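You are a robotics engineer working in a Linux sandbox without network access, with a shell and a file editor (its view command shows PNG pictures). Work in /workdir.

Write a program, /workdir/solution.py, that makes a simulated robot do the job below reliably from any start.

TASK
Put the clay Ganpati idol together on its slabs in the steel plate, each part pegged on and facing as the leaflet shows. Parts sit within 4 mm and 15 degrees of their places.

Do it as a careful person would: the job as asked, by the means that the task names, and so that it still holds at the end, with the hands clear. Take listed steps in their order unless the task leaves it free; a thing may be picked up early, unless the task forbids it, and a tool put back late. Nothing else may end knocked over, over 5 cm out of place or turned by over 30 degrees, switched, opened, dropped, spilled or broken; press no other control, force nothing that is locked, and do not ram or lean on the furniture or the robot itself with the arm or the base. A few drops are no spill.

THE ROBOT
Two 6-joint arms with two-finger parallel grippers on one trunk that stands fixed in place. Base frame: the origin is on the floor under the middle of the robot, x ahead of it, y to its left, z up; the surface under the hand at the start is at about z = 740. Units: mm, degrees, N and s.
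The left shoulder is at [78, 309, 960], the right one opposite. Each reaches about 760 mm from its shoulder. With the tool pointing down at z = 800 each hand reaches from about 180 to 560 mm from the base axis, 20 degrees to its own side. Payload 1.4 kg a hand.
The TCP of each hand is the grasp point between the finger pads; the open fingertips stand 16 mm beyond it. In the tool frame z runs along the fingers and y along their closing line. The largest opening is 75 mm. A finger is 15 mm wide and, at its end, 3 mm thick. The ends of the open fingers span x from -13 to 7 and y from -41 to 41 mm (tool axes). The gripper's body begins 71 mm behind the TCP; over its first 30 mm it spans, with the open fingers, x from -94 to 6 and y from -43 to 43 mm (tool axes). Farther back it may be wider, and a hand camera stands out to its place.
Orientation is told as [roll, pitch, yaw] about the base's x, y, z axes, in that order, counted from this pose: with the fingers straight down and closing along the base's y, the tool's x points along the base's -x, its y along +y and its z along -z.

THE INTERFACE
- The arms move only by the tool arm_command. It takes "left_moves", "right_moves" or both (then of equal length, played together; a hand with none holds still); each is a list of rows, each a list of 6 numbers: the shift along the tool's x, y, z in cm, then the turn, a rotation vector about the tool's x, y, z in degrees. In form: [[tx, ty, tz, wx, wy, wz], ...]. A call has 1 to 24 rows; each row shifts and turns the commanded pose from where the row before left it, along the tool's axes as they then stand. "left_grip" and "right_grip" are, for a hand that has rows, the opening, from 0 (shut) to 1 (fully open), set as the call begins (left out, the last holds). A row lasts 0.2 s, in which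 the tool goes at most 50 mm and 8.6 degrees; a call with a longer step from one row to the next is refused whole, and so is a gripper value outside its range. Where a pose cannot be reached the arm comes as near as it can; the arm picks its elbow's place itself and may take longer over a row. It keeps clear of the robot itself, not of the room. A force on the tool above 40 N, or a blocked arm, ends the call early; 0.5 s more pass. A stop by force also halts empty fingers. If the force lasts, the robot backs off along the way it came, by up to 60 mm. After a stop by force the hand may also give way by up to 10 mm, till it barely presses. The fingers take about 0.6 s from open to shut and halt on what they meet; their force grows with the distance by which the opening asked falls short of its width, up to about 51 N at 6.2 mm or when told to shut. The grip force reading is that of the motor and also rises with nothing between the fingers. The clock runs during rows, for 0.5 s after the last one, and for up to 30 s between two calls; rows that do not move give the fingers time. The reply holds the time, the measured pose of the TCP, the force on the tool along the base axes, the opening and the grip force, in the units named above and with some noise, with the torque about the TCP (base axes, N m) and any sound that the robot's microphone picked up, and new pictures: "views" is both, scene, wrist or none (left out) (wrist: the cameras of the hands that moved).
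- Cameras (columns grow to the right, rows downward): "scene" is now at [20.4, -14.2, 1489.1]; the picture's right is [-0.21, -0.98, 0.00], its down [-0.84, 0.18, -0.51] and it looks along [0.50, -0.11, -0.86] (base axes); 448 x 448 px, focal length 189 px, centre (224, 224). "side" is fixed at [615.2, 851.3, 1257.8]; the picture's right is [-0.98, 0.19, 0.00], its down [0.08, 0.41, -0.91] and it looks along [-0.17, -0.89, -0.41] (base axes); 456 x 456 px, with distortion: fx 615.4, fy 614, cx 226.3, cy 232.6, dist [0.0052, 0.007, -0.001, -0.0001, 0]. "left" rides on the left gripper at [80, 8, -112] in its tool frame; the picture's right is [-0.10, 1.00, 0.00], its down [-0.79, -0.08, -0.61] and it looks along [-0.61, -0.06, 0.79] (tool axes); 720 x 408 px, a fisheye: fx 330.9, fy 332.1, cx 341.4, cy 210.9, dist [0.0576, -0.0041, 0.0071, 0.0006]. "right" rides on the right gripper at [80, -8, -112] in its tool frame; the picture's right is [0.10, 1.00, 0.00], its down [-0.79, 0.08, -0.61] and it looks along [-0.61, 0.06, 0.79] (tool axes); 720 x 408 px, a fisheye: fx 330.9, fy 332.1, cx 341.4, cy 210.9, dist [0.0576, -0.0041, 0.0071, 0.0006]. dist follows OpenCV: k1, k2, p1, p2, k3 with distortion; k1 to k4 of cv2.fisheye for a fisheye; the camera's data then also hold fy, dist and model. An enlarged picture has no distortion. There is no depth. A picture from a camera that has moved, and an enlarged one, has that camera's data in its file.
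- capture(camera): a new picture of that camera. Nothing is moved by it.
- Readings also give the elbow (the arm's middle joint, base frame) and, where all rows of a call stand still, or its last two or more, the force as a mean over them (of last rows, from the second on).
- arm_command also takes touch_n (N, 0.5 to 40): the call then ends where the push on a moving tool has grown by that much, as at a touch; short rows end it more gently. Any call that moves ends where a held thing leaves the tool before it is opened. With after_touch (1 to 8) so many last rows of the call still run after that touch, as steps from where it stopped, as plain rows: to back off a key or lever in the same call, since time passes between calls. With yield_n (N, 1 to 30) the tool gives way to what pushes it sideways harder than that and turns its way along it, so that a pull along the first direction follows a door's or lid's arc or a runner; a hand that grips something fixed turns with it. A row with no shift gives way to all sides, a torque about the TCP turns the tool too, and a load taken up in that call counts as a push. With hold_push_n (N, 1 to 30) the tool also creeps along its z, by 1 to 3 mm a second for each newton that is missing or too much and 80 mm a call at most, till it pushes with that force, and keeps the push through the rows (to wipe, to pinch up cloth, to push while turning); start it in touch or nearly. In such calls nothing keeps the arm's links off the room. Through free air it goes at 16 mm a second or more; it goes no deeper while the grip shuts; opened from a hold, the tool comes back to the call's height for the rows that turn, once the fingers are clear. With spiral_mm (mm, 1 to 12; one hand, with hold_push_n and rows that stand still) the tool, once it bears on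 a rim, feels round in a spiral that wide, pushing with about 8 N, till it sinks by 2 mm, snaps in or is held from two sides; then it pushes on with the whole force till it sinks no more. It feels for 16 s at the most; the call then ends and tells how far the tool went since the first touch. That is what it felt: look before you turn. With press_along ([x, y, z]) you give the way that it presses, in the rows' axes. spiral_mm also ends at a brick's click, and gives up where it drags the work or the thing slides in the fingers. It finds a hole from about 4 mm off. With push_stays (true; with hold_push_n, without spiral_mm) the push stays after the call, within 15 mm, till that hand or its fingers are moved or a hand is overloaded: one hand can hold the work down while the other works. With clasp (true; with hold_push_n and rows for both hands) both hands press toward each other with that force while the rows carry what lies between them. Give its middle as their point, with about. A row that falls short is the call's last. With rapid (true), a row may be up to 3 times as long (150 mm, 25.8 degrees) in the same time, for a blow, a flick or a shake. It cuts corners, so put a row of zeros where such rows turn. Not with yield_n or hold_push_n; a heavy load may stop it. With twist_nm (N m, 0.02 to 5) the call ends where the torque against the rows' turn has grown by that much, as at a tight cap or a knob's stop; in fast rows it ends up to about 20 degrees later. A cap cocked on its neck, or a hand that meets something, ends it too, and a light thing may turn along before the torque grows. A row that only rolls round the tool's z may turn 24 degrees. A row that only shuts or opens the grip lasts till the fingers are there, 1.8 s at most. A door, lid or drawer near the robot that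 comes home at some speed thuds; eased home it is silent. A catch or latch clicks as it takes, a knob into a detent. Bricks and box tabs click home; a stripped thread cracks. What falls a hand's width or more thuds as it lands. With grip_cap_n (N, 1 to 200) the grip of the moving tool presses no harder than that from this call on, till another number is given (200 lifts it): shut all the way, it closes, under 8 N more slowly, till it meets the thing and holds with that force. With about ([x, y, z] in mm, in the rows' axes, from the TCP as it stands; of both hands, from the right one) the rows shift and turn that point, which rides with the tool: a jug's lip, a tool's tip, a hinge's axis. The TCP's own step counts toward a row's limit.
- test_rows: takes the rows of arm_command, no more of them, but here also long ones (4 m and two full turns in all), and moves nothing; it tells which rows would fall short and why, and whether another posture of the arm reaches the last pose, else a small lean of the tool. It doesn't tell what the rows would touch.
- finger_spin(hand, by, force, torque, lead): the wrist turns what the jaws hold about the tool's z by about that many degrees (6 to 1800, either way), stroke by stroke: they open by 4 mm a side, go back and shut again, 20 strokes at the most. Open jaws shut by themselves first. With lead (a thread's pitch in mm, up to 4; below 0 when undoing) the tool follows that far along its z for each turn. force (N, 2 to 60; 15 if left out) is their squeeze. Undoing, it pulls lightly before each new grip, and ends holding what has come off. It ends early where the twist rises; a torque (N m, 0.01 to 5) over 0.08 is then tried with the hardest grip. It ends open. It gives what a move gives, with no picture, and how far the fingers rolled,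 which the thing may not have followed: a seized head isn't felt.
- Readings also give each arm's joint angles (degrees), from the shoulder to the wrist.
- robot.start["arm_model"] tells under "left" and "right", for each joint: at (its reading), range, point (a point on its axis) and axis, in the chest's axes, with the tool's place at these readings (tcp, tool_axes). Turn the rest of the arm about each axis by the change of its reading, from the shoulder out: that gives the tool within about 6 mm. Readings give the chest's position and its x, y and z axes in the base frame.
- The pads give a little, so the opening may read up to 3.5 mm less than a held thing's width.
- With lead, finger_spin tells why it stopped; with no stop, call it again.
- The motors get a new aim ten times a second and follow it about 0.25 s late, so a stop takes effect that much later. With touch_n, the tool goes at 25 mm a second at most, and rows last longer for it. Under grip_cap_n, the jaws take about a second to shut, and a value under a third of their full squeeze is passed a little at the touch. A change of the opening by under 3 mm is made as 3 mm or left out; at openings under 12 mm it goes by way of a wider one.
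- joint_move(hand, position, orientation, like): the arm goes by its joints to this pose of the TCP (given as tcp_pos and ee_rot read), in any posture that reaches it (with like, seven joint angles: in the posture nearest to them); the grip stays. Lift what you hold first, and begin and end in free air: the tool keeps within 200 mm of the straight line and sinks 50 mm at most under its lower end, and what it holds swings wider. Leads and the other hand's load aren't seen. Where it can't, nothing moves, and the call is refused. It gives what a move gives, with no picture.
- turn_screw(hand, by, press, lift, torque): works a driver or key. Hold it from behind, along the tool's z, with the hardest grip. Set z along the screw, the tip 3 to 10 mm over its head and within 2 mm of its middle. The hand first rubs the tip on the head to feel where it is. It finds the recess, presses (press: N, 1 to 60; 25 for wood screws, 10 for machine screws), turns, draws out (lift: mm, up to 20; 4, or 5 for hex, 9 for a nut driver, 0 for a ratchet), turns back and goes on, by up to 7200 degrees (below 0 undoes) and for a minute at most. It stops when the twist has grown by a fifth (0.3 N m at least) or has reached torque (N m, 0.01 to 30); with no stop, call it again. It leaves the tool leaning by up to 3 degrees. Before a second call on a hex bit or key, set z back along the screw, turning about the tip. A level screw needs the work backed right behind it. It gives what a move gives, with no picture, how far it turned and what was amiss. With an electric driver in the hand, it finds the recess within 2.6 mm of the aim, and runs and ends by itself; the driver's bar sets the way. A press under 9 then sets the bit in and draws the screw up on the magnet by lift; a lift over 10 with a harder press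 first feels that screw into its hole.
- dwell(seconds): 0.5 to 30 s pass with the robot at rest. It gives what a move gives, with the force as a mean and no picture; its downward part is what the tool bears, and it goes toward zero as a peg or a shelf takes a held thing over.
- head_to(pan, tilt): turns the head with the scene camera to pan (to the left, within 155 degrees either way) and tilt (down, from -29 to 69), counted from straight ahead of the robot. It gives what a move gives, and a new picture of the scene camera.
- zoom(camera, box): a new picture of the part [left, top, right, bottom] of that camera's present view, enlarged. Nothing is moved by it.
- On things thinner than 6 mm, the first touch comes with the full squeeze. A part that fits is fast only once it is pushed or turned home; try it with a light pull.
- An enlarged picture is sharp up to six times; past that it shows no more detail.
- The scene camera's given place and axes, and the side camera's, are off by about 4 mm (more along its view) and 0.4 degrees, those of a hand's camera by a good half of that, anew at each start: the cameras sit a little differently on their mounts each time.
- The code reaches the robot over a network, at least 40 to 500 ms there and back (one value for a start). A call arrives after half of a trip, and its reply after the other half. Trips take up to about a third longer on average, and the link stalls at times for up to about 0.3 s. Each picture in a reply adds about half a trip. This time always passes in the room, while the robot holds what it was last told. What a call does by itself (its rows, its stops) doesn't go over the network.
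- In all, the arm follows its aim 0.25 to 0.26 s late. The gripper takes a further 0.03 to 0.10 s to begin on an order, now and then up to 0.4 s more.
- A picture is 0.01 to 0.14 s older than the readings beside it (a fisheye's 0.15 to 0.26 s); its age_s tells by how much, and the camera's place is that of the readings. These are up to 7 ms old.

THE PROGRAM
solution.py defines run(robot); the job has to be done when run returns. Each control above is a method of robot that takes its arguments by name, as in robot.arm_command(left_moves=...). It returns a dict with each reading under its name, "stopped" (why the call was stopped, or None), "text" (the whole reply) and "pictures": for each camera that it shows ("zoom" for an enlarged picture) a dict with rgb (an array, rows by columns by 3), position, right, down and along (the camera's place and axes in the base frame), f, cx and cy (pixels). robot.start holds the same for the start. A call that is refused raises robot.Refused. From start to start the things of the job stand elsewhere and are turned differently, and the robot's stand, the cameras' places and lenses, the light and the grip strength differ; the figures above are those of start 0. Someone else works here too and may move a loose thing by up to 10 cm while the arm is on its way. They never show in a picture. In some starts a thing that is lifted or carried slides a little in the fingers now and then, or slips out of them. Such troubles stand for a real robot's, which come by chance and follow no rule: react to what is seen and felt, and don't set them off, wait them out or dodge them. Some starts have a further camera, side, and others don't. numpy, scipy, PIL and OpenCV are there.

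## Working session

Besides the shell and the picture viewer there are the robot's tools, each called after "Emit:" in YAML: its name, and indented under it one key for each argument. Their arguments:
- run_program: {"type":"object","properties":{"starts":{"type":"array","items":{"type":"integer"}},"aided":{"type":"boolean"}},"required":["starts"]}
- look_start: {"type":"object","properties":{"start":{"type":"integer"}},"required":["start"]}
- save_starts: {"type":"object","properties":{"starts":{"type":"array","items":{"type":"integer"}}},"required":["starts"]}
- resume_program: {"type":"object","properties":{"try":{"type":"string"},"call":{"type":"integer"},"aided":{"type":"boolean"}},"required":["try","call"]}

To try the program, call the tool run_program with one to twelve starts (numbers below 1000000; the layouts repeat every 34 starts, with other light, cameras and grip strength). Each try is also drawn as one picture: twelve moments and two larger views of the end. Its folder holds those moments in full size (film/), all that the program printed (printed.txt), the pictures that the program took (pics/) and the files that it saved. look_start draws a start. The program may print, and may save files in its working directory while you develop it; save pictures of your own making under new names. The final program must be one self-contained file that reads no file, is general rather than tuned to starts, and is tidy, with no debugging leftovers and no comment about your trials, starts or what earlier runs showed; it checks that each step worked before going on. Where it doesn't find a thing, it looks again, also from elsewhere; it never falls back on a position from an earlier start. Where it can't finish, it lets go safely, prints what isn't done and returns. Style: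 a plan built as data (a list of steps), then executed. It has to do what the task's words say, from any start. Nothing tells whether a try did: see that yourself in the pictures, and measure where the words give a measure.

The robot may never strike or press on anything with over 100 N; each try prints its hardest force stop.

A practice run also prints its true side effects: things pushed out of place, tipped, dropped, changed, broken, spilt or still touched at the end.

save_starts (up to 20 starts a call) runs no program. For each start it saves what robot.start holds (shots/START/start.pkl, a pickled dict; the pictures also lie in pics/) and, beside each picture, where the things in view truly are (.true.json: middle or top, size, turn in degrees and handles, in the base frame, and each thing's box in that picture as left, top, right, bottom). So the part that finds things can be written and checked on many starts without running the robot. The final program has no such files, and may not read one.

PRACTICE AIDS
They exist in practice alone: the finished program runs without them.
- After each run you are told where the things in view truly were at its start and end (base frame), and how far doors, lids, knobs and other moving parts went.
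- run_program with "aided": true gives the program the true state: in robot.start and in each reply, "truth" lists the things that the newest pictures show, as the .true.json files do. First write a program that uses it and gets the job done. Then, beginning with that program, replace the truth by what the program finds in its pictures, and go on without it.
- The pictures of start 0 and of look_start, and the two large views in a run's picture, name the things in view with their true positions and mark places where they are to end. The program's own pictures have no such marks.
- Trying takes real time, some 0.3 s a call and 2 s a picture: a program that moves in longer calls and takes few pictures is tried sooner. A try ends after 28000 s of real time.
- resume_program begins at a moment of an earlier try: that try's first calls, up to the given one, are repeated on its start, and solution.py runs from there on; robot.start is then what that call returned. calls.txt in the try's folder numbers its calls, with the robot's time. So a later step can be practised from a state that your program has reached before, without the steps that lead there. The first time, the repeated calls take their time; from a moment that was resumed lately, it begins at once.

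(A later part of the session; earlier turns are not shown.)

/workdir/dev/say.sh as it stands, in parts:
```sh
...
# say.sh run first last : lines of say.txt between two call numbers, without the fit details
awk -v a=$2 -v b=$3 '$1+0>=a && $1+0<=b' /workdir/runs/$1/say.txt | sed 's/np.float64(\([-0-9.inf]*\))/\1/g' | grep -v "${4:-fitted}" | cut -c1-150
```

Emit:
run_program:
  starts: [136,137,138,139,140,141,142,143,144,145]

```text
start 136: the program ran to its end; ended at 4108 s after 2603 calls; force stops 0; side effects: none; picture: runs/027_start136/film.png
truly, at the start (base frame, mm): idol base middle [475.0, -196.0, 760.0], turned -89.0 degrees; belly ball middle [478.0, 40.0, 780.0], turned -90.0 degrees; chest piece middle [479.0, -447.0, 773.0], turned -78.0 degrees; right leg middle [274.0, 16.0, 759.0], turned 156.0 degrees; blessing arm middle [333.0, 289.0, 764.0], turned 82.0 degrees; bolster middle [485.0, 199.0, 763.0], turned -9.0 degrees; ear middle [435.0, 265.0, 745.0], turned 167.0 degrees; left leg middle [372.0, -429.0, 769.0], turned 33.0 degrees; open-handed arm middle [353.0, -543.0, 776.0], turned -90.0 degrees; bolster middle [438.0, -559.0, 763.0], turned -23.0 degrees; ear middle [533.0, -400.0, 773.0], turned 99.0 degrees; elephant head middle [685.0, 66.0, 767.0], turned -27.0 degrees; trunk middle [516.0, 125.0, 768.0], turned -61.0 degrees; crown middle [679.0, -526.0, 762.0], turned -91.0 degrees; little modak middle [372.0, -610.0, 763.0], turned 117.0 degrees; little mouse middle [303.0, 221.0, 761.0], turned -162.0 degrees
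truly, at the end (base frame, mm): idol base middle [475.0, -196.0, 760.0], turned -89.0 degrees; belly ball middle [487.0, -195.0, 795.0], turned -91.0 degrees; chest piece middle [487.0, -195.0, 831.0], turned -91.0 degrees; right leg middle [464.0, -158.0, 784.0], turned -87.0 degrees; blessing arm middle [467.0, -143.0, 814.0], turned -89.0 degrees; bolster middle [519.0, -139.0, 778.0], turned 91.0 degrees; ear middle [490.0, -242.0, 860.0], turned -87.0 degrees; left leg middle [465.0, -234.0, 784.0], turned -90.0 degrees; open-handed arm middle [459.0, -249.0, 814.0], turned -91.0 degrees; bolster middle [521.0, -251.0, 778.0], turned 91.0 degrees; ear middle [489.0, -148.0, 860.0], turned 93.0 degrees; elephant head middle [486.0, -195.0, 866.0], turned -90.0 degrees; trunk middle [463.0, -204.0, 835.0], turned -89.0 degrees; crown middle [488.0, -194.0, 901.0], turned -91.0 degrees; little modak middle [430.0, -247.0, 810.0], turned 174.0 degrees; little mouse middle [406.0, -233.0, 764.0], turned -89.0 degrees
right ear: it does not sit as it should
right ear: it does not sit as it should
left ear: it has slid in the fingers
The idol is put together.

start 137: the program ran to its end; ended at 2831 s after 2174 calls; force stops 0; side effects: none; picture: runs/027_start137/film.png
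truly, at the start (base frame, mm): idol base middle [518.0, -149.0, 760.0], turned -88.0 degrees; belly ball middle [528.0, 90.0, 780.0], turned -90.0 degrees; chest piece middle [496.0, -403.0, 773.0], turned -98.0 degrees; right leg middle [348.0, 62.0, 769.0], turned 89.0 degrees; blessing arm middle [411.0, 202.0, 776.0], turned -90.0 degrees; bolster middle [492.0, 280.0, 763.0], turned -97.0 degrees; ear middle [476.0, 360.0, 745.0], turned -39.0 degrees; left leg middle [407.0, -387.0, 769.0], turned -96.0 degrees; open-handed arm middle [402.0, -481.0, 776.0], turned -90.0 degrees; bolster middle [490.0, -530.0, 763.0], turned -86.0 degrees; ear middle [589.0, -456.0, 773.0], turned -93.0 degrees; elephant head middle [626.0, 53.0, 778.0], turned -85.0 degrees; trunk middle [744.0, 140.0, 756.0], turned 104.0 degrees; crown middle [706.0, -455.0, 762.0], turned -130.0 degrees; little modak middle [341.0, -579.0, 751.0], turned -126.0 degrees; little mouse middle [387.0, 349.0, 749.0], turned 25.0 degrees
truly, at the end (base frame, mm): idol base middle [518.0, -149.0, 760.0], turned -88.0 degrees; belly ball middle [530.0, -149.0, 795.0], turned -89.0 degrees; chest piece middle [531.0, -149.0, 831.0], turned -90.0 degrees; right leg middle [505.0, -111.0, 784.0], turned -87.0 degrees; blessing arm middle [508.0, -96.0, 814.0], turned -88.0 degrees; bolster middle [561.0, -91.0, 778.0], turned -87.0 degrees; ear middle [534.0, -196.0, 860.0], turned -86.0 degrees; left leg middle [508.0, -187.0, 784.0], turned -88.0 degrees; open-handed arm middle [503.0, -202.0, 814.0], turned -87.0 degrees; bolster middle [565.0, -203.0, 778.0], turned -87.0 degrees; ear middle [533.0, -101.0, 860.0], turned 92.0 degrees; elephant head middle [529.0, -149.0, 866.0], turned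 -87.0 degrees; trunk middle [506.0, -159.0, 835.0], turned -87.0 degrees; crown middle [532.0, -149.0, 901.0], turned -117.0 degrees; little modak middle [474.0, -203.0, 810.0], turned -92.0 degrees; little mouse middle [450.0, -188.0, 764.0], turned -89.0 degrees
right ear: the fingers did not close on it as they should
right ear: the left arm stopped in row 5 (left hand): the held thing left the tool; the commanded pose is now the measured one
The idol is put together.

start 138: the program ran to its end; ended at 4172 s after 2337 calls; force stops 0; side effects: none; picture: runs/027_start138/film.png
truly, at the start (base frame, mm): idol base middle [515.0, -148.0, 760.0], turned -92.0 degrees; belly ball middle [528.0, 90.0, 780.0], turned -90.0 degrees; chest piece middle [522.0, -430.0, 773.0], turned -82.0 degrees; right leg middle [388.0, 127.0, 769.0], turned 174.0 degrees; blessing arm middle [410.0, 274.0, 776.0], turned -93.0 degrees; bolster middle [392.0, 354.0, 751.0], turned 70.0 degrees; ear middle [545.0, 320.0, 745.0], turned 100.0 degrees; left leg middle [431.0, -367.0, 769.0], turned 94.0 degrees; open-handed arm middle [402.0, -481.0, 776.0], turned -90.0 degrees; bolster middle [490.0, -530.0, 763.0], turned -86.0 degrees; ear middle [565.0, -506.0, 773.0], turned 141.0 degrees; elephant head middle [688.0, 221.0, 769.0], turned -163.0 degrees; trunk middle [563.0, 211.0, 768.0], turned -152.0 degrees; crown middle [623.0, -360.0, 774.0], turned -90.0 degrees; little modak middle [371.0, -519.0, 763.0], turned -156.0 degrees; little mouse middle [472.0, 271.0, 761.0], turned -81.0 degrees
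truly, at the end (base frame, mm): idol base middle [515.0, -148.0, 760.0], turned -92.0 degrees; belly ball middle [527.0, -148.0, 795.0], turned -93.0 degrees; chest piece middle [527.0, -148.0, 831.0], turned -92.0 degrees; right leg middle [505.0, -110.0, 784.0], turned -91.0 degrees; blessing arm middle [510.0, -95.0, 814.0], turned -92.0 degrees; bolster middle [558.0, -205.0, 778.0], turned -91.0 degrees; ear middle [528.0, -195.0, 860.0], turned -93.0 degrees; left leg middle [503.0, -185.0, 784.0], turned -93.0 degrees; open-handed arm middle [497.0, -200.0, 814.0], turned -93.0 degrees; bolster middle [563.0, -94.0, 778.0], turned 88.0 degrees; ear middle [532.0, -101.0, 860.0], turned 88.0 degrees; elephant head middle [525.0, -147.0, 866.0], turned -93.0 degrees; trunk middle [502.0, -155.0, 835.0], turned -92.0 degrees; crown middle [528.0, -147.0, 901.0], turned -79.0 degrees; little modak middle [468.0, -196.0, 810.0], turned -88.0 degrees; little mouse middle [444.0, -182.0, 764.0], turned -90.0 degrees
trunk: it has slipped out of the fingers
The idol is put together.

start 139: the program ran to its end; ended at 5400 s after 3943 calls; force stops 0; side effects: none; picture: runs/027_start139/film.png
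truly, at the start (base frame, mm): idol base middle [533.0, -240.0, 760.0], turned -90.0 degrees; belly ball middle [511.0, -13.0, 780.0], turned -90.0 degrees; chest piece middle [563.0, -449.0, 773.0], turned 153.0 degrees; right leg middle [385.0, -35.0, 769.0], turned 8.0 degrees; blessing arm middle [350.0, 86.0, 776.0], turned -31.0 degrees; bolster middle [589.0, 224.0, 751.0], turned 9.0 degrees; ear middle [487.0, 96.0, 773.0], turned 13.0 degrees; left leg middle [404.0, -498.0, 769.0], turned -11.0 degrees; open-handed arm middle [402.0, -581.0, 776.0], turned -90.0 degrees; bolster middle [523.0, -585.0, 763.0], turned 79.0 degrees; ear middle [587.0, -628.0, 773.0], turned -74.0 degrees; elephant head middle [727.0, 42.0, 767.0], turned 39.0 degrees; trunk middle [623.0, 149.0, 771.0], turned -72.0 degrees; crown middle [732.0, -547.0, 762.0], turned 111.0 degrees; little modak middle [349.0, -665.0, 763.0], turned -162.0 degrees; little mouse middle [550.0, 118.0, 761.0], turned -117.0 degrees
truly, at the end (base frame, mm): idol base middle [533.0, -240.0, 760.0], turned -90.0 degrees; belly ball middle [544.0, -240.0, 795.0], turned -90.0 degrees; chest piece middle [544.0, -240.0, 831.0], turned -90.0 degrees; right leg middle [521.0, -202.0, 784.0], turned -90.0 degrees; blessing arm middle [525.0, -186.0, 814.0], turned -90.0 degrees; bolster middle [578.0, -296.0, 778.0], turned -90.0 degrees; ear middle [547.0, -193.0, 860.0], turned 89.0 degrees; left leg middle [521.0, -278.0, 784.0], turned -90.0 degrees; open-handed arm middle [516.0, -293.0, 814.0], turned -91.0 degrees; bolster middle [578.0, -184.0, 778.0], turned 91.0 degrees; ear middle [547.0, -288.0, 860.0], turned -90.0 degrees; elephant head middle [542.0, -240.0, 866.0], turned -90.0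 degrees; trunk middle [519.0, -249.0, 835.0], turned -90.0 degrees; crown middle [757.0, -564.0, 762.0], turned 113.0 degrees; little modak middle [487.0, -291.0, 810.0], turned -161.0 degrees; little mouse middle [463.0, -277.0, 764.0], turned -90.0 degrees
trunk: the fingers did not close on it as they should
trunk: the right arm finds no way
crown: there is no way to take it
crown: there is no way to take it
crown: there is no way to take it
crown: the fingers did not close on it as they should
crown: the fingers did not close on it as they should
crown: the fingers did not close on it as they should
crown: there is no way to take it
crown: there is no way to take it
crown: there is no way to take it
crown: there is no way to take it
crown: there is no way to take it
crown: the fingers did not close on it as they should
crown: there is no way to take it

start 140: the program ran to its end; ended at 3061 s after 2348 calls; force stops 0; side effects: none; picture: runs/027_start140/film.png
truly, at the start (base frame, mm): idol base middle [414.0, -251.0, 760.0], turned -89.0 degrees; belly ball middle [428.0, -10.0, 780.0], turned -90.0 degrees; chest piece middle [409.0, -481.0, 773.0], turned 77.0 degrees; right leg middle [242.0, -27.0, 768.0], turned -76.0 degrees; blessing arm middle [256.0, 93.0, 776.0], turned -114.0 degrees; bolster middle [357.0, 231.0, 751.0], turned 63.0 degrees; ear middle [418.0, 160.0, 773.0], turned 179.0 degrees; left leg middle [323.0, -491.0, 769.0], turned -96.0 degrees; open-handed arm middle [317.0, -585.0, 776.0], turned -90.0 degrees; bolster middle [405.0, -634.0, 763.0], turned -86.0 degrees; ear middle [474.0, -599.0, 773.0], turned -36.0 degrees; elephant head middle [515.0, -34.0, 778.0], turned 75.0 degrees; trunk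 middle [589.0, 123.0, 756.0], turned -169.0 degrees; crown middle [540.0, -465.0, 774.0], turned -90.0 degrees; little modak middle [343.0, -640.0, 763.0], turned -176.0 degrees; little mouse middle [448.0, 101.0, 761.0], turned -62.0 degrees
truly, at the end (base frame, mm): idol base middle [414.0, -251.0, 760.0], turned -89.0 degrees; belly ball middle [425.0, -251.0, 795.0], turned -89.0 degrees; chest piece middle [425.0, -251.0, 831.0], turned -88.0 degrees; right leg middle [402.0, -213.0, 784.0], turned -86.0 degrees; blessing arm middle [404.0, -197.0, 814.0], turned -89.0 degrees; bolster middle [458.0, -195.0, 778.0], turned 92.0 degrees; ear middle [426.0, -204.0, 860.0], turned 91.0 degrees; left leg middle [403.0, -290.0, 784.0], turned -93.0 degrees; open-handed arm middle [397.0, -305.0, 814.0], turned -91.0 degrees; bolster middle [459.0, -307.0, 778.0], turned -90.0 degrees; ear middle [429.0, -298.0, 860.0], turned -88.0 degrees; elephant head middle [423.0, -251.0, 866.0], turned -89.0 degrees; trunk middle [401.0, -261.0, 835.0], turned -89.0 degrees; crown middle [426.0, -252.0, 901.0], turned -105.0 degrees; little modak middle [368.0, -304.0, 810.0], turned 155.0 degrees; little mouse middle [344.0, -289.0, 764.0], turned -89.0 degrees
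mouse: it is not where it was seen
mouse: it is not where it was seen
right ear: the fingers did not close on it as they should
right ear: it has slid in the fingers
The idol is put together.

start 141: the program ran to its end; ended at 3466 s after 2143 calls; force stops 0; side effects: none; picture: runs/027_start141/film.png
truly, at the start (base frame, mm): idol base middle [427.0, -147.0, 760.0], turned -88.0 degrees; belly ball middle [428.0, 90.0, 780.0], turned -90.0 degrees; chest piece middle [459.0, -457.0, 773.0], turned 90.0 degrees; right leg middle [298.0, 97.0, 769.0], turned 148.0 degrees; blessing arm middle [347.0, 341.0, 764.0], turned -73.0 degrees; bolster middle [479.0, 305.0, 757.0], turned 96.0 degrees; ear middle [223.0, 214.0, 750.0], turned -137.0 degrees; left leg middle [281.0, -399.0, 769.0], turned -21.0 degrees; open-handed arm middle [302.0, -481.0, 776.0], turned -90.0 degrees; bolster middle [302.0, -529.0, 763.0], turned -21.0 degrees; ear middle [350.0, -539.0, 773.0], turned -95.0 degrees; elephant head middle [559.0, 152.0, 778.0], turned -78.0 degrees; trunk middle [551.0, 251.0, 763.0], turned 74.0 degrees; crown middle [523.0, -360.0, 774.0], turned -90.0 degrees; little modak middle [252.0, -516.0, 763.0], turned -99.0 degrees; little mouse middle [375.0, 194.0, 761.0], turned -158.0 degrees
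truly, at the end (base frame, mm): idol base middle [427.0, -147.0, 760.0], turned -88.0 degrees; belly ball middle [439.0, -147.0, 795.0], turned -88.0 degrees; chest piece middle [439.0, -147.0, 831.0], turned -87.0 degrees; right leg middle [414.0, -110.0, 784.0], turned -88.0 degrees; blessing arm middle [417.0, -95.0, 814.0], turned -88.0 degrees; bolster middle [470.0, -90.0, 778.0], turned -88.0 degrees; ear middle [444.0, -193.0, 861.0], turned -85.0 degrees; left leg middle [417.0, -185.0, 784.0], turned -88.0 degrees; open-handed arm middle [412.0, -201.0, 814.0], turned -86.0 degrees; bolster middle [474.0, -202.0, 778.0], turned 92.0 degrees; ear middle [438.0, -100.0, 860.0], turned 93.0 degrees; elephant head middle [436.0, -147.0, 866.0], turned -87.0 degrees; trunk middle [414.0, -157.0, 835.0], turned -87.0 degrees; crown middle [439.0, -147.0, 901.0], turned -59.0 degrees; little modak middle [383.0, -201.0, 810.0], turned -145.0 degrees; little mouse middle [358.0, -186.0, 764.0], turned -87.0 degrees
left ear: the fingers did not close on it as they should
left ear: the fingers met something on their way
left ear: the fingers met something on their way
left ear: the fingers did not close on it as they should
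The idol is put together.

start 142: the program ran to its end; ended at 5401 s after 3951 calls; force stops 0; side effects: idol leg left is still touched; picture: runs/027_start142/film.png
truly, at the start (base frame, mm): idol base middle [433.0, -140.0, 760.0], turned -90.0 degrees; belly ball middle [428.0, 90.0, 780.0], turned -90.0 degrees; chest piece middle [421.0, -356.0, 773.0], turned -29.0 degrees; right leg middle [237.0, 76.0, 766.0], turned -113.0 degrees; blessing arm middle [334.0, 200.0, 776.0], turned -23.0 degrees; bolster middle [301.0, 315.0, 751.0], turned 178.0 degrees; ear middle [429.0, 341.0, 745.0], turned -65.0 degrees; left leg middle [312.0, -348.0, 769.0], turned -64.0 degrees; open-handed arm middle [301.0, -483.0, 776.0], turned -87.0 degrees; bolster middle [391.0, -527.0, 763.0], turned -83.0 degrees; ear middle [419.0, -469.0, 773.0], turned 152.0 degrees; elephant head middle [544.0, 154.0, 778.0], turned 117.0 degrees; trunk middle [614.0, 93.0, 756.0], turned -18.0 degrees; crown middle [517.0, -351.0, 774.0], turned -87.0 degrees; little modak middle [262.0, -522.0, 763.0], turned -104.0 degrees; little mouse middle [245.0, 351.0, 749.0], turned -66.0 degrees
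truly, at the end (base frame, mm): idol base middle [434.0, -140.0, 760.0], turned -90.0 degrees; belly ball middle [446.0, -140.0, 795.0], turned -90.0 degrees; chest piece middle [446.0, -140.0, 831.0], turned -88.0 degrees; right leg middle [447.0, 95.0, 767.0], turned -177.0 degrees; blessing arm middle [334.0, 200.0, 776.0], turned -23.0 degrees; bolster middle [479.0, -84.0, 778.0], turned 91.0 degrees; ear middle [449.0, -187.0, 860.0], turned -90.0 degrees; left leg middle [517.0, 137.0, 886.0], turned 69.0 degrees; open-handed arm middle [303.0, -483.0, 776.0], turned -87.0 degrees; bolster middle [479.0, -196.0, 778.0], turned 90.0 degrees; ear middle [448.0, -93.0, 861.0], turned 89.0 degrees; elephant head middle [443.0, -139.0, 866.0], turned -84.0 degrees; trunk middle [421.0, -151.0, 835.0], turned -85.0 degrees; crown middle [446.0, -139.0, 901.0], turned -104.0 degrees; little modak middle [264.0, -522.0, 763.0], turned -104.0 degrees; little mouse middle [364.0, -177.0, 764.0], turned -90.0 degrees
right leg: it does not go onto its peg
right leg: it does not go onto its peg
right leg: it does not go onto its peg
right leg: it does not go onto its peg
right leg: something lies where it was to rest
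left leg: the fingers met something on their way
left leg: it does not go onto its peg
left leg: it does not go onto its peg
left leg: it does not go onto its peg
left leg: it does not go onto its peg
halo: the right arm finds no way
right leg: something lies where it was to rest
right leg: the right arm finds no way
right leg: the right arm finds no way

start 143: the program ran to its end; ended at 3164 s after 2193 calls; force stops 0; side effects: none; picture: runs/027_start143/film.png
truly, at the start (base frame, mm): idol base middle [481.0, -247.0, 760.0], turned -90.0 degrees; belly ball middle [478.0, -10.0, 780.0], turned -90.0 degrees; chest piece middle [478.0, -485.0, 773.0], turned -78.0 degrees; right leg middle [357.0, 7.0, 769.0], turned -84.0 degrees; blessing arm middle [513.0, 222.0, 764.0], turned -58.0 degrees; bolster middle [302.0, 137.0, 763.0], turned -31.0 degrees; ear middle [392.0, 242.0, 745.0], turned -95.0 degrees; left leg middle [386.0, -504.0, 769.0], turned -140.0 degrees; open-handed arm middle [352.0, -581.0, 776.0], turned -90.0 degrees; bolster middle [441.0, -610.0, 763.0], turned 4.0 degrees; ear middle [496.0, -562.0, 773.0], turned 22.0 degrees; elephant head middle [605.0, -39.0, 778.0], turned 7.0 degrees; trunk middle [604.0, 83.0, 765.0], turned -3.0 degrees; crown middle [656.0, -494.0, 762.0], turned 102.0 degrees; little modak middle [284.0, -668.0, 752.0], turned 80.0 degrees; little mouse middle [425.0, 209.0, 750.0], turned -109.0 degrees
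truly, at the end (base frame, mm): idol base middle [481.0, -247.0, 760.0], turned -90.0 degrees; belly ball middle [493.0, -248.0, 795.0], turned -90.0 degrees; chest piece middle [493.0, -248.0, 831.0], turned -91.0 degrees; right leg middle [469.0, -210.0, 784.0], turned -91.0 degrees; blessing arm middle [473.0, -195.0, 814.0], turned -90.0 degrees; bolster middle [527.0, -192.0, 778.0], turned -90.0 degrees; ear middle [495.0, -295.0, 860.0], turned -90.0 degrees; left leg middle [470.0, -286.0, 784.0], turned -92.0 degrees; open-handed arm middle [463.0, -301.0, 814.0], turned -91.0 degrees; bolster middle [526.0, -304.0, 778.0], turned -90.0 degrees; ear middle [496.0, -201.0, 860.0], turned 90.0 degrees; elephant head middle [491.0, -249.0, 866.0], turned -87.0 degrees; trunk middle [468.0, -259.0, 835.0], turned -89.0 degrees; crown middle [493.0, -248.0, 901.0], turned 132.0 degrees; little modak middle [434.0, -299.0, 810.0], turned -159.0 degrees; little mouse middle [411.0, -284.0, 764.0], turned -90.0 degrees
The idol is put together.

start 144: the program ran to its end; ended at 3421 s after 2524 calls; force stops 0; side effects: none; picture: runs/027_start144/film.png
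truly, at the start (base frame, mm): idol base middle [510.0, -90.0, 760.0], turned -89.0 degrees; belly ball middle [528.0, 140.0, 780.0], turned -90.0 degrees; chest piece middle [510.0, -377.0, 773.0], turned -124.0 degrees; right leg middle [370.0, 135.0, 769.0], turned -28.0 degrees; blessing arm middle [388.0, 360.0, 764.0], turned 134.0 degrees; bolster middle [357.0, 301.0, 763.0], turned -174.0 degrees; ear middle [538.0, 254.0, 773.0], turned 158.0 degrees; left leg middle [398.0, -356.0, 769.0], turned -76.0 degrees; open-handed arm middle [402.0, -431.0, 776.0], turned -90.0 degrees; bolster middle [492.0, -466.0, 763.0], turned -7.0 degrees; ear middle [555.0, -479.0, 773.0], turned 146.0 degrees; elephant head middle [647.0, 155.0, 778.0], turned 14.0 degrees; trunk middle [756.0, 282.0, 756.0], turned 123.0 degrees; crown middle [623.0, -310.0, 774.0], turned -90.0 degrees; little modak middle [442.0, -506.0, 763.0], turned -88.0 degrees; little mouse middle [461.0, 399.0, 749.0], turned 3.0 degrees
truly, at the end (base frame, mm): idol base middle [510.0, -90.0, 760.0], turned -89.0 degrees; belly ball middle [521.0, -90.0, 795.0], turned -88.0 degrees; chest piece middle [521.0, -90.0, 831.0], turned -90.0 degrees; right leg middle [497.0, -52.0, 784.0], turned -89.0 degrees; blessing arm middle [500.0, -37.0, 814.0], turned -89.0 degrees; bolster middle [554.0, -33.0, 778.0], turned -89.0 degrees; ear middle [525.0, -43.0, 860.0], turned 82.0 degrees; left leg middle [499.0, -128.0, 784.0], turned -90.0 degrees; open-handed arm middle [494.0, -143.0, 814.0], turned -90.0 degrees; bolster middle [556.0, -145.0, 778.0], turned 92.0 degrees; ear middle [523.0, -137.0, 860.0], turned -91.0 degrees; elephant head middle [519.0, -90.0, 866.0], turned -95.0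 degrees; trunk middle [495.0, -97.0, 835.0], turned -95.0 degrees; crown middle [521.0, -90.0, 901.0], turned -95.0 degrees; little modak middle [465.0, -141.0, 810.0], turned -123.0 degrees; little mouse middle [440.0, -127.0, 764.0], turned -87.0 degrees
right ear: it has slid in the fingers
halo: it is not where it was seen
halo: it does not sit as it should
halo: there is no way to take it
halo: the fingers did not close on it as they should
halo: there is no way to take it
halo: there is no way to take it
halo: there is no way to take it
halo: there is no way to take it
halo: there is no way to take it
halo: there is no way to take it
halo: the fingers did not close on it as they should
The idol is put together.

start 145: the program ran to its end; ended at 3221 s after 2014 calls; force stops 0; side effects: none; picture: runs/027_start145/film.png
truly, at the start (base frame, mm): idol base middle [433.0, -140.0, 760.0], turned -90.0 degrees; belly ball middle [428.0, 90.0, 780.0], turned -90.0 degrees; chest piece middle [412.0, -381.0, 773.0], turned 6.0 degrees; right leg middle [290.0, 125.0, 769.0], turned -77.0 degrees; blessing arm middle [284.0, 232.0, 776.0], turned -67.0 degrees; bolster middle [400.0, 332.0, 751.0], turned 57.0 degrees; ear middle [268.0, 366.0, 745.0], turned 46.0 degrees; left leg middle [311.0, -376.0, 769.0], turned -95.0 degrees; open-handed arm middle [307.0, -471.0, 776.0], turned -89.0 degrees; bolster middle [406.0, -486.0, 763.0], turned -5.0 degrees; ear middle [483.0, -519.0, 773.0], turned -109.0 degrees; elephant head middle [539.0, 141.0, 778.0], turned 104.0 degrees; trunk middle [631.0, 272.0, 756.0], turned 132.0 degrees; crown middle [527.0, -346.0, 774.0], turned -89.0 degrees; little modak middle [331.0, -556.0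, 763.0], turned 106.0 degrees; little mouse middle [411.0, 270.0, 761.0], turned 57.0 degrees
truly, at the end (base frame, mm): idol base middle [433.0, -140.0, 760.0], turned -90.0 degrees; belly ball middle [445.0, -139.0, 795.0], turned -92.0 degrees; chest piece middle [446.0, -139.0, 831.0], turned -90.0 degrees; right leg middle [421.0, -103.0, 784.0], turned -90.0 degrees; blessing arm middle [425.0, -88.0, 814.0], turned -89.0 degrees; bolster middle [478.0, -196.0, 778.0], turned 91.0 degrees; ear middle [448.0, -187.0, 860.0], turned -91.0 degrees; left leg middle [422.0, -177.0, 784.0], turned -89.0 degrees; open-handed arm middle [416.0, -192.0, 814.0], turned -89.0 degrees; bolster middle [478.0, -84.0, 778.0], turned 90.0 degrees; ear middle [447.0, -92.0, 860.0], turned 91.0 degrees; elephant head middle [443.0, -140.0, 866.0], turned -89.0 degrees; trunk middle [420.0, -150.0, 835.0], turned -88.0 degrees; crown middle [445.0, -140.0, 901.0], turned -83.0 degrees; little modak middle [387.0, -191.0, 810.0], turned 71.0 degrees; little mouse middle [363.0, -177.0, 764.0], turned -90.0 degrees
The idol is put together.
```

```bash
cd /workdir && for s in 139 142 144; do echo == $s; grep "TROUBLE\|AUDIT\|PICK\|STOPPED\|Error" runs/027_start$s/say.txt | sed 's/np.float64(\([-0-9.inf]*\))/\1/g' | cut -c1-260; done
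```

```text
== 139
171 t215 PICK bolster right 51 36 
273 t340 PICK bolster left 23 24 
333 t427 PICK bolster right 51 36 
446 t572 PICK belly right 55 24 
552 t703 PICK right_leg right 27 24 
661 t854 PICK left_leg right 63 12 
757 t977 PICK mouse left 40 37 
818 t1064 PICK mouse right 18 0 
979 t1291 PICK chest right 45 36 
1076 t1417 PICK blessing_arm right 19 36 
1189 t1574 PICK open_arm right 20 48 
1279 t1690 PICK head left 49 56 
1347 t1784 PICK head right 46 24 
1452 t1920 PICK trunk left 32 36 
1529 t2042 TROUBLE trunk the fingers did not close on it as they should
1553 t2076 TROUBLE trunk the right arm finds no way
1686 t2238 PICK ear right 5 50 
1790 t2380 PICK ear right 14 40 
1886 t2516 TROUBLE crown there is no way to take it
1903 t2538 TROUBLE crown there is no way to take it
1917 t2554 TROUBLE crown there is no way to take it
1935 t2577 PICK crown right 33 62 
1974 t2635 TROUBLE crown the fingers did not close on it as they should
2000 t2664 PICK halo right 13 85 
2069 t2768 PICK crown right 33 54 
2098 t2811 TROUBLE crown the fingers did not close on it as they should
2114 t2827 PICK crown right 33 62 
2146 t2878 TROUBLE crown the fingers did not close on it as they should
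2160 t2893 PICK modak right 19 24 
2261 t3025 PICK halo left 10 48 
2326 t3121 PICK halo left 10 24 
2398 t3224 PICK halo right 19 13 
2474 t3330 PICK halo right 19 32 
2531 t3410 PICK halo right 24 57 
2599 t3509 PICK halo right 22 57 
2681 t3628 PICK halo right 17 38 
2760 t3743 PICK halo right 24 24 
2834 t3848 PICK halo right 17 35 
2892 t3932 PICK halo right 18 56 
2956 t4028 PICK halo right 23 44 
3035 t4140 PICK halo right 15 30 
3105 t4238 PICK halo right 19 19 
3166 t4326 PICK halo right 26 41 
3198 t4373 STOPPED stopped in row 1 (right hand): the held thing left the tool; the commanded pose is now the measured one
3255 t4451 AUDIT right bolster 0.89 [0.5 1.6]; left bolster 0.94 [0.3 1.2]; belly 0.87 [0.7 0.9]; right leg 0.96 [0.3 0.4]; left leg 0.79 [0.2 0.3]; mouse 0.73 [0.2 1.3]; chest 0.84 [1. 2.]; blessing arm 0.90 [0.7 0.6]; open-handed arm 0.94 [0.9 1.3]; head 0.9
3269 t4470 TROUBLE crown there is no way to take it
3284 t4489 TROUBLE crown there is no way to take it
3298 t4507 TROUBLE crown there is no way to take it
3313 t4525 TROUBLE crown there is no way to take it
3327 t4543 TROUBLE crown there is no way to take it
3342 t4562 PICK crown right 33 64 
3368 t4600 TROUBLE crown the fingers did not close on it as they should
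3383 t4616 TROUBLE crown there is no way to take it
3397 t4634 PICK halo right 23 40 
3472 t4744 PICK halo right 16 34 
3541 t4843 PICK halo right 23 16 
3603 t4928 PICK halo right 22 38 
3659 t5014 PICK halo right 20 62 
3739 t5127 PICK halo right 25 39 
3820 t5238 PICK halo right 20 24 
3881 t5319 PICK halo right 20 35 
== 142
171 t218 PICK bolster left 51 36 
261 t326 PICK bolster right 23 0 
355 t442 PICK belly right 55 24 
457 t570 PICK right_leg right 27 1 
704 t925 TROUBLE right leg it does not go onto its peg
726 t952 AUDIT right bolster 0.67 [0.5 1.2]; left bolster 0.96 [0.6 0.7]; belly 0.91 [0.5 0.3];
920 t1231 TROUBLE right leg it does not go onto its peg
936 t1249 AUDIT right bolster 0.50 [0.8 2.5]; left bolster 0.82 [0.5 1.2]; belly 0.85 [0.6 0.1];
967 t1292 PICK right_leg right 63 29 
1184 t1609 TROUBLE right leg it does not go onto its peg
1204 t1632 AUDIT right bolster 0.98 [0.8 1.5]; left bolster 0.81 [0.6 0.4]; belly 0.56 [0.5 0.3];
1377 t1880 TROUBLE right leg it does not go onto its peg
1397 t1904 AUDIT right bolster 0.79 [0.4 1.3]; left bolster 0.84 [0.6 0.7]; belly 0.69 [0.3 0.4];
1418 t1936 TROUBLE right leg something lies where it was to rest
1453 t1980 PICK left_leg left 27 23 
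1477 t2025 TROUBLE left leg the fingers met something on their way
1491 t2037 PICK left_leg left 27 12 
1751 t2403 TROUBLE left leg it does not go onto its peg
1779 t2435 AUDIT right bolster 0.94 [0.8 1. ]; left bolster 0.70 [0.1 1.2]; belly 0.88 [0.4 0.6];
1953 t2675 TROUBLE left leg it does not go onto its peg
1979 t2700 AUDIT right bolster 0.94 [0.8 1.3]; left bolster 0.77 [0.6 0.5]; belly 0.90 [0.5 0.3];
2171 t2972 TROUBLE left leg it does not go onto its peg
2197 t3002 AUDIT right bolster 0.98 [0.6 1. ]; left bolster 0.72 [0.3 0.9]; belly 0.89 [0.4 0. ];
2375 t3246 TROUBLE left leg it does not go onto its peg
2398 t3272 AUDIT right bolster 0.97 [0.6 1.3]; left bolster 0.74 [0.4 1.1]; belly 0.87 [0.3 0.1];
2438 t3329 PICK mouse left 18 36 
2548 t3468 AUDIT mouse 0.79 [0.3 0.7];
2556 t3479 PICK chest right 44 12 
2651 t3603 PICK head left 45 24 
2713 t3699 PICK head right 46 36 
2813 t3833 PICK trunk left 5 37 
2961 t4021 PICK ear right 14 12 
3021 t4112 PICK ear right 14 12 
3110 t4224 PICK ear left 36 36 
3248 t4404 PICK crown right 43 11 
3339 t4514 PICK halo right 10 1 
3362 t4543 TROUBLE halo the right arm finds no way
3377 t4559 PICK halo right 10 24 
3441 t4652 PICK halo right 10 24 
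3580 t4838 AUDIT right bolster 0.88 [0.5 1.7]; left bolster 0.92 [0.5 1.1]; belly 0.95 [0.4 1.4]; mouse 0.77 [0.3 1. ]; chest 0.73 [1.7 1.5]; head 0.91 [2.5 5.3]; trunk 0.92 [3.3 5.6]; right ear 0.95 [2.1 4.3]; left ear 0.95 [2.9 7.2]; crown 0.74 [1.4 0.7]; ha
3588 t4850 PICK right_leg right 27 12 
3636 t4929 TROUBLE right leg something lies where it was to rest
3671 t4975 PICK right_leg right 63 35 
3725 t5056 PICK right_leg right 18 24 
3754 t5106 TROUBLE right leg the right arm finds no way
3786 t5147 PICK right_leg right 27 39 
3839 t5232 PICK right_leg right 27 30 
3863 t5273 TROUBLE right leg the right arm finds no way
3893 t5312 PICK right_leg right 24 65 
== 144
177 t222 PICK bolster left 51 36 
276 t345 PICK bolster right 51 24 
375 t469 PICK belly left 55 48 
470 t594 PICK right_leg left 63 36 
550 t701 PICK left_leg right 63 1 
646 t822 PICK mouse left 13 36 
735 t933 PICK chest right 44 36 
842 t1073 PICK blessing_arm left 20 14 
913 t1175 PICK blessing_arm left 19 36 
1006 t1303 PICK open_arm right 20 48 
1109 t1440 PICK head left 46 48 
1204 t1569 PICK trunk left 7 56 
1357 t1767 PICK ear left 5 48 
1392 t1821 TROUBLE right ear it has slid in the fingers
1428 t1870 PICK ear right 5 48 
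1523 t1996 PICK ear right 5 36 
1604 t2104 PICK crown right 43 35 
1693 t2218 PICK modak right 19 24 
1779 t2324 PICK halo right 20 76 
1799 t2357 TROUBLE halo it is not where it was seen
1812 t2370 PICK halo right 22 76 
1893 t2496 PICK halo left 10 72 
2062 t2738 AUDIT halo 0.05 [6.5 1.9];
2062 t2738 TROUBLE halo unseated True
2075 t2757 TROUBLE halo there is no way to take it
2096 t2794 PICK halo right 25 44 
2125 t2842 TROUBLE halo the fingers did not close on it as they should
2138 t2855 TROUBLE halo there is no way to take it
2150 t2878 TROUBLE halo there is no way to take it
2163 t2902 TROUBLE halo there is no way to take it
2196 t2958 AUDIT right bolster 0.95 [0.2 0.8]; left bolster 0.78 [0.3 1.5]; belly 0.83 [1.4 2.4]; right leg 0.81 [0.7 0.2]; left leg 0.87 [1.  1.3]; mouse 0.78 [0.4 2.2]; chest 0.83 [1.4 1.3]; blessing arm 0.74 [1.  0.5]; open-handed arm 0.86 [1.2 0.7]; head 0
2210 t2977 TROUBLE halo there is no way to take it
2224 t3002 TROUBLE halo there is no way to take it
2236 t3024 TROUBLE halo there is no way to take it
2249 t3047 PICK halo right 56 43 
2285 t3098 TROUBLE halo the fingers did not close on it as they should
2298 t3109 PICK halo right 56 41 
2371 t3214 PICK halo left 48 1 
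2522 t3413 AUDIT right bolster 0.85 [0.3 0.5]; left bolster 0.82 [0.1 1.4]; belly 0.90 [1.4 2.5]; right leg 0.85 [0.5 0.4]; left leg 0.80 [1.  1.2]; mouse 0.78 [0.5 2. ]; chest 0.71 [0.9 0.9]; blessing arm 0.76 [0.8 0.6]; open-handed arm 0.82 [1.1 0.6]; head 0
```

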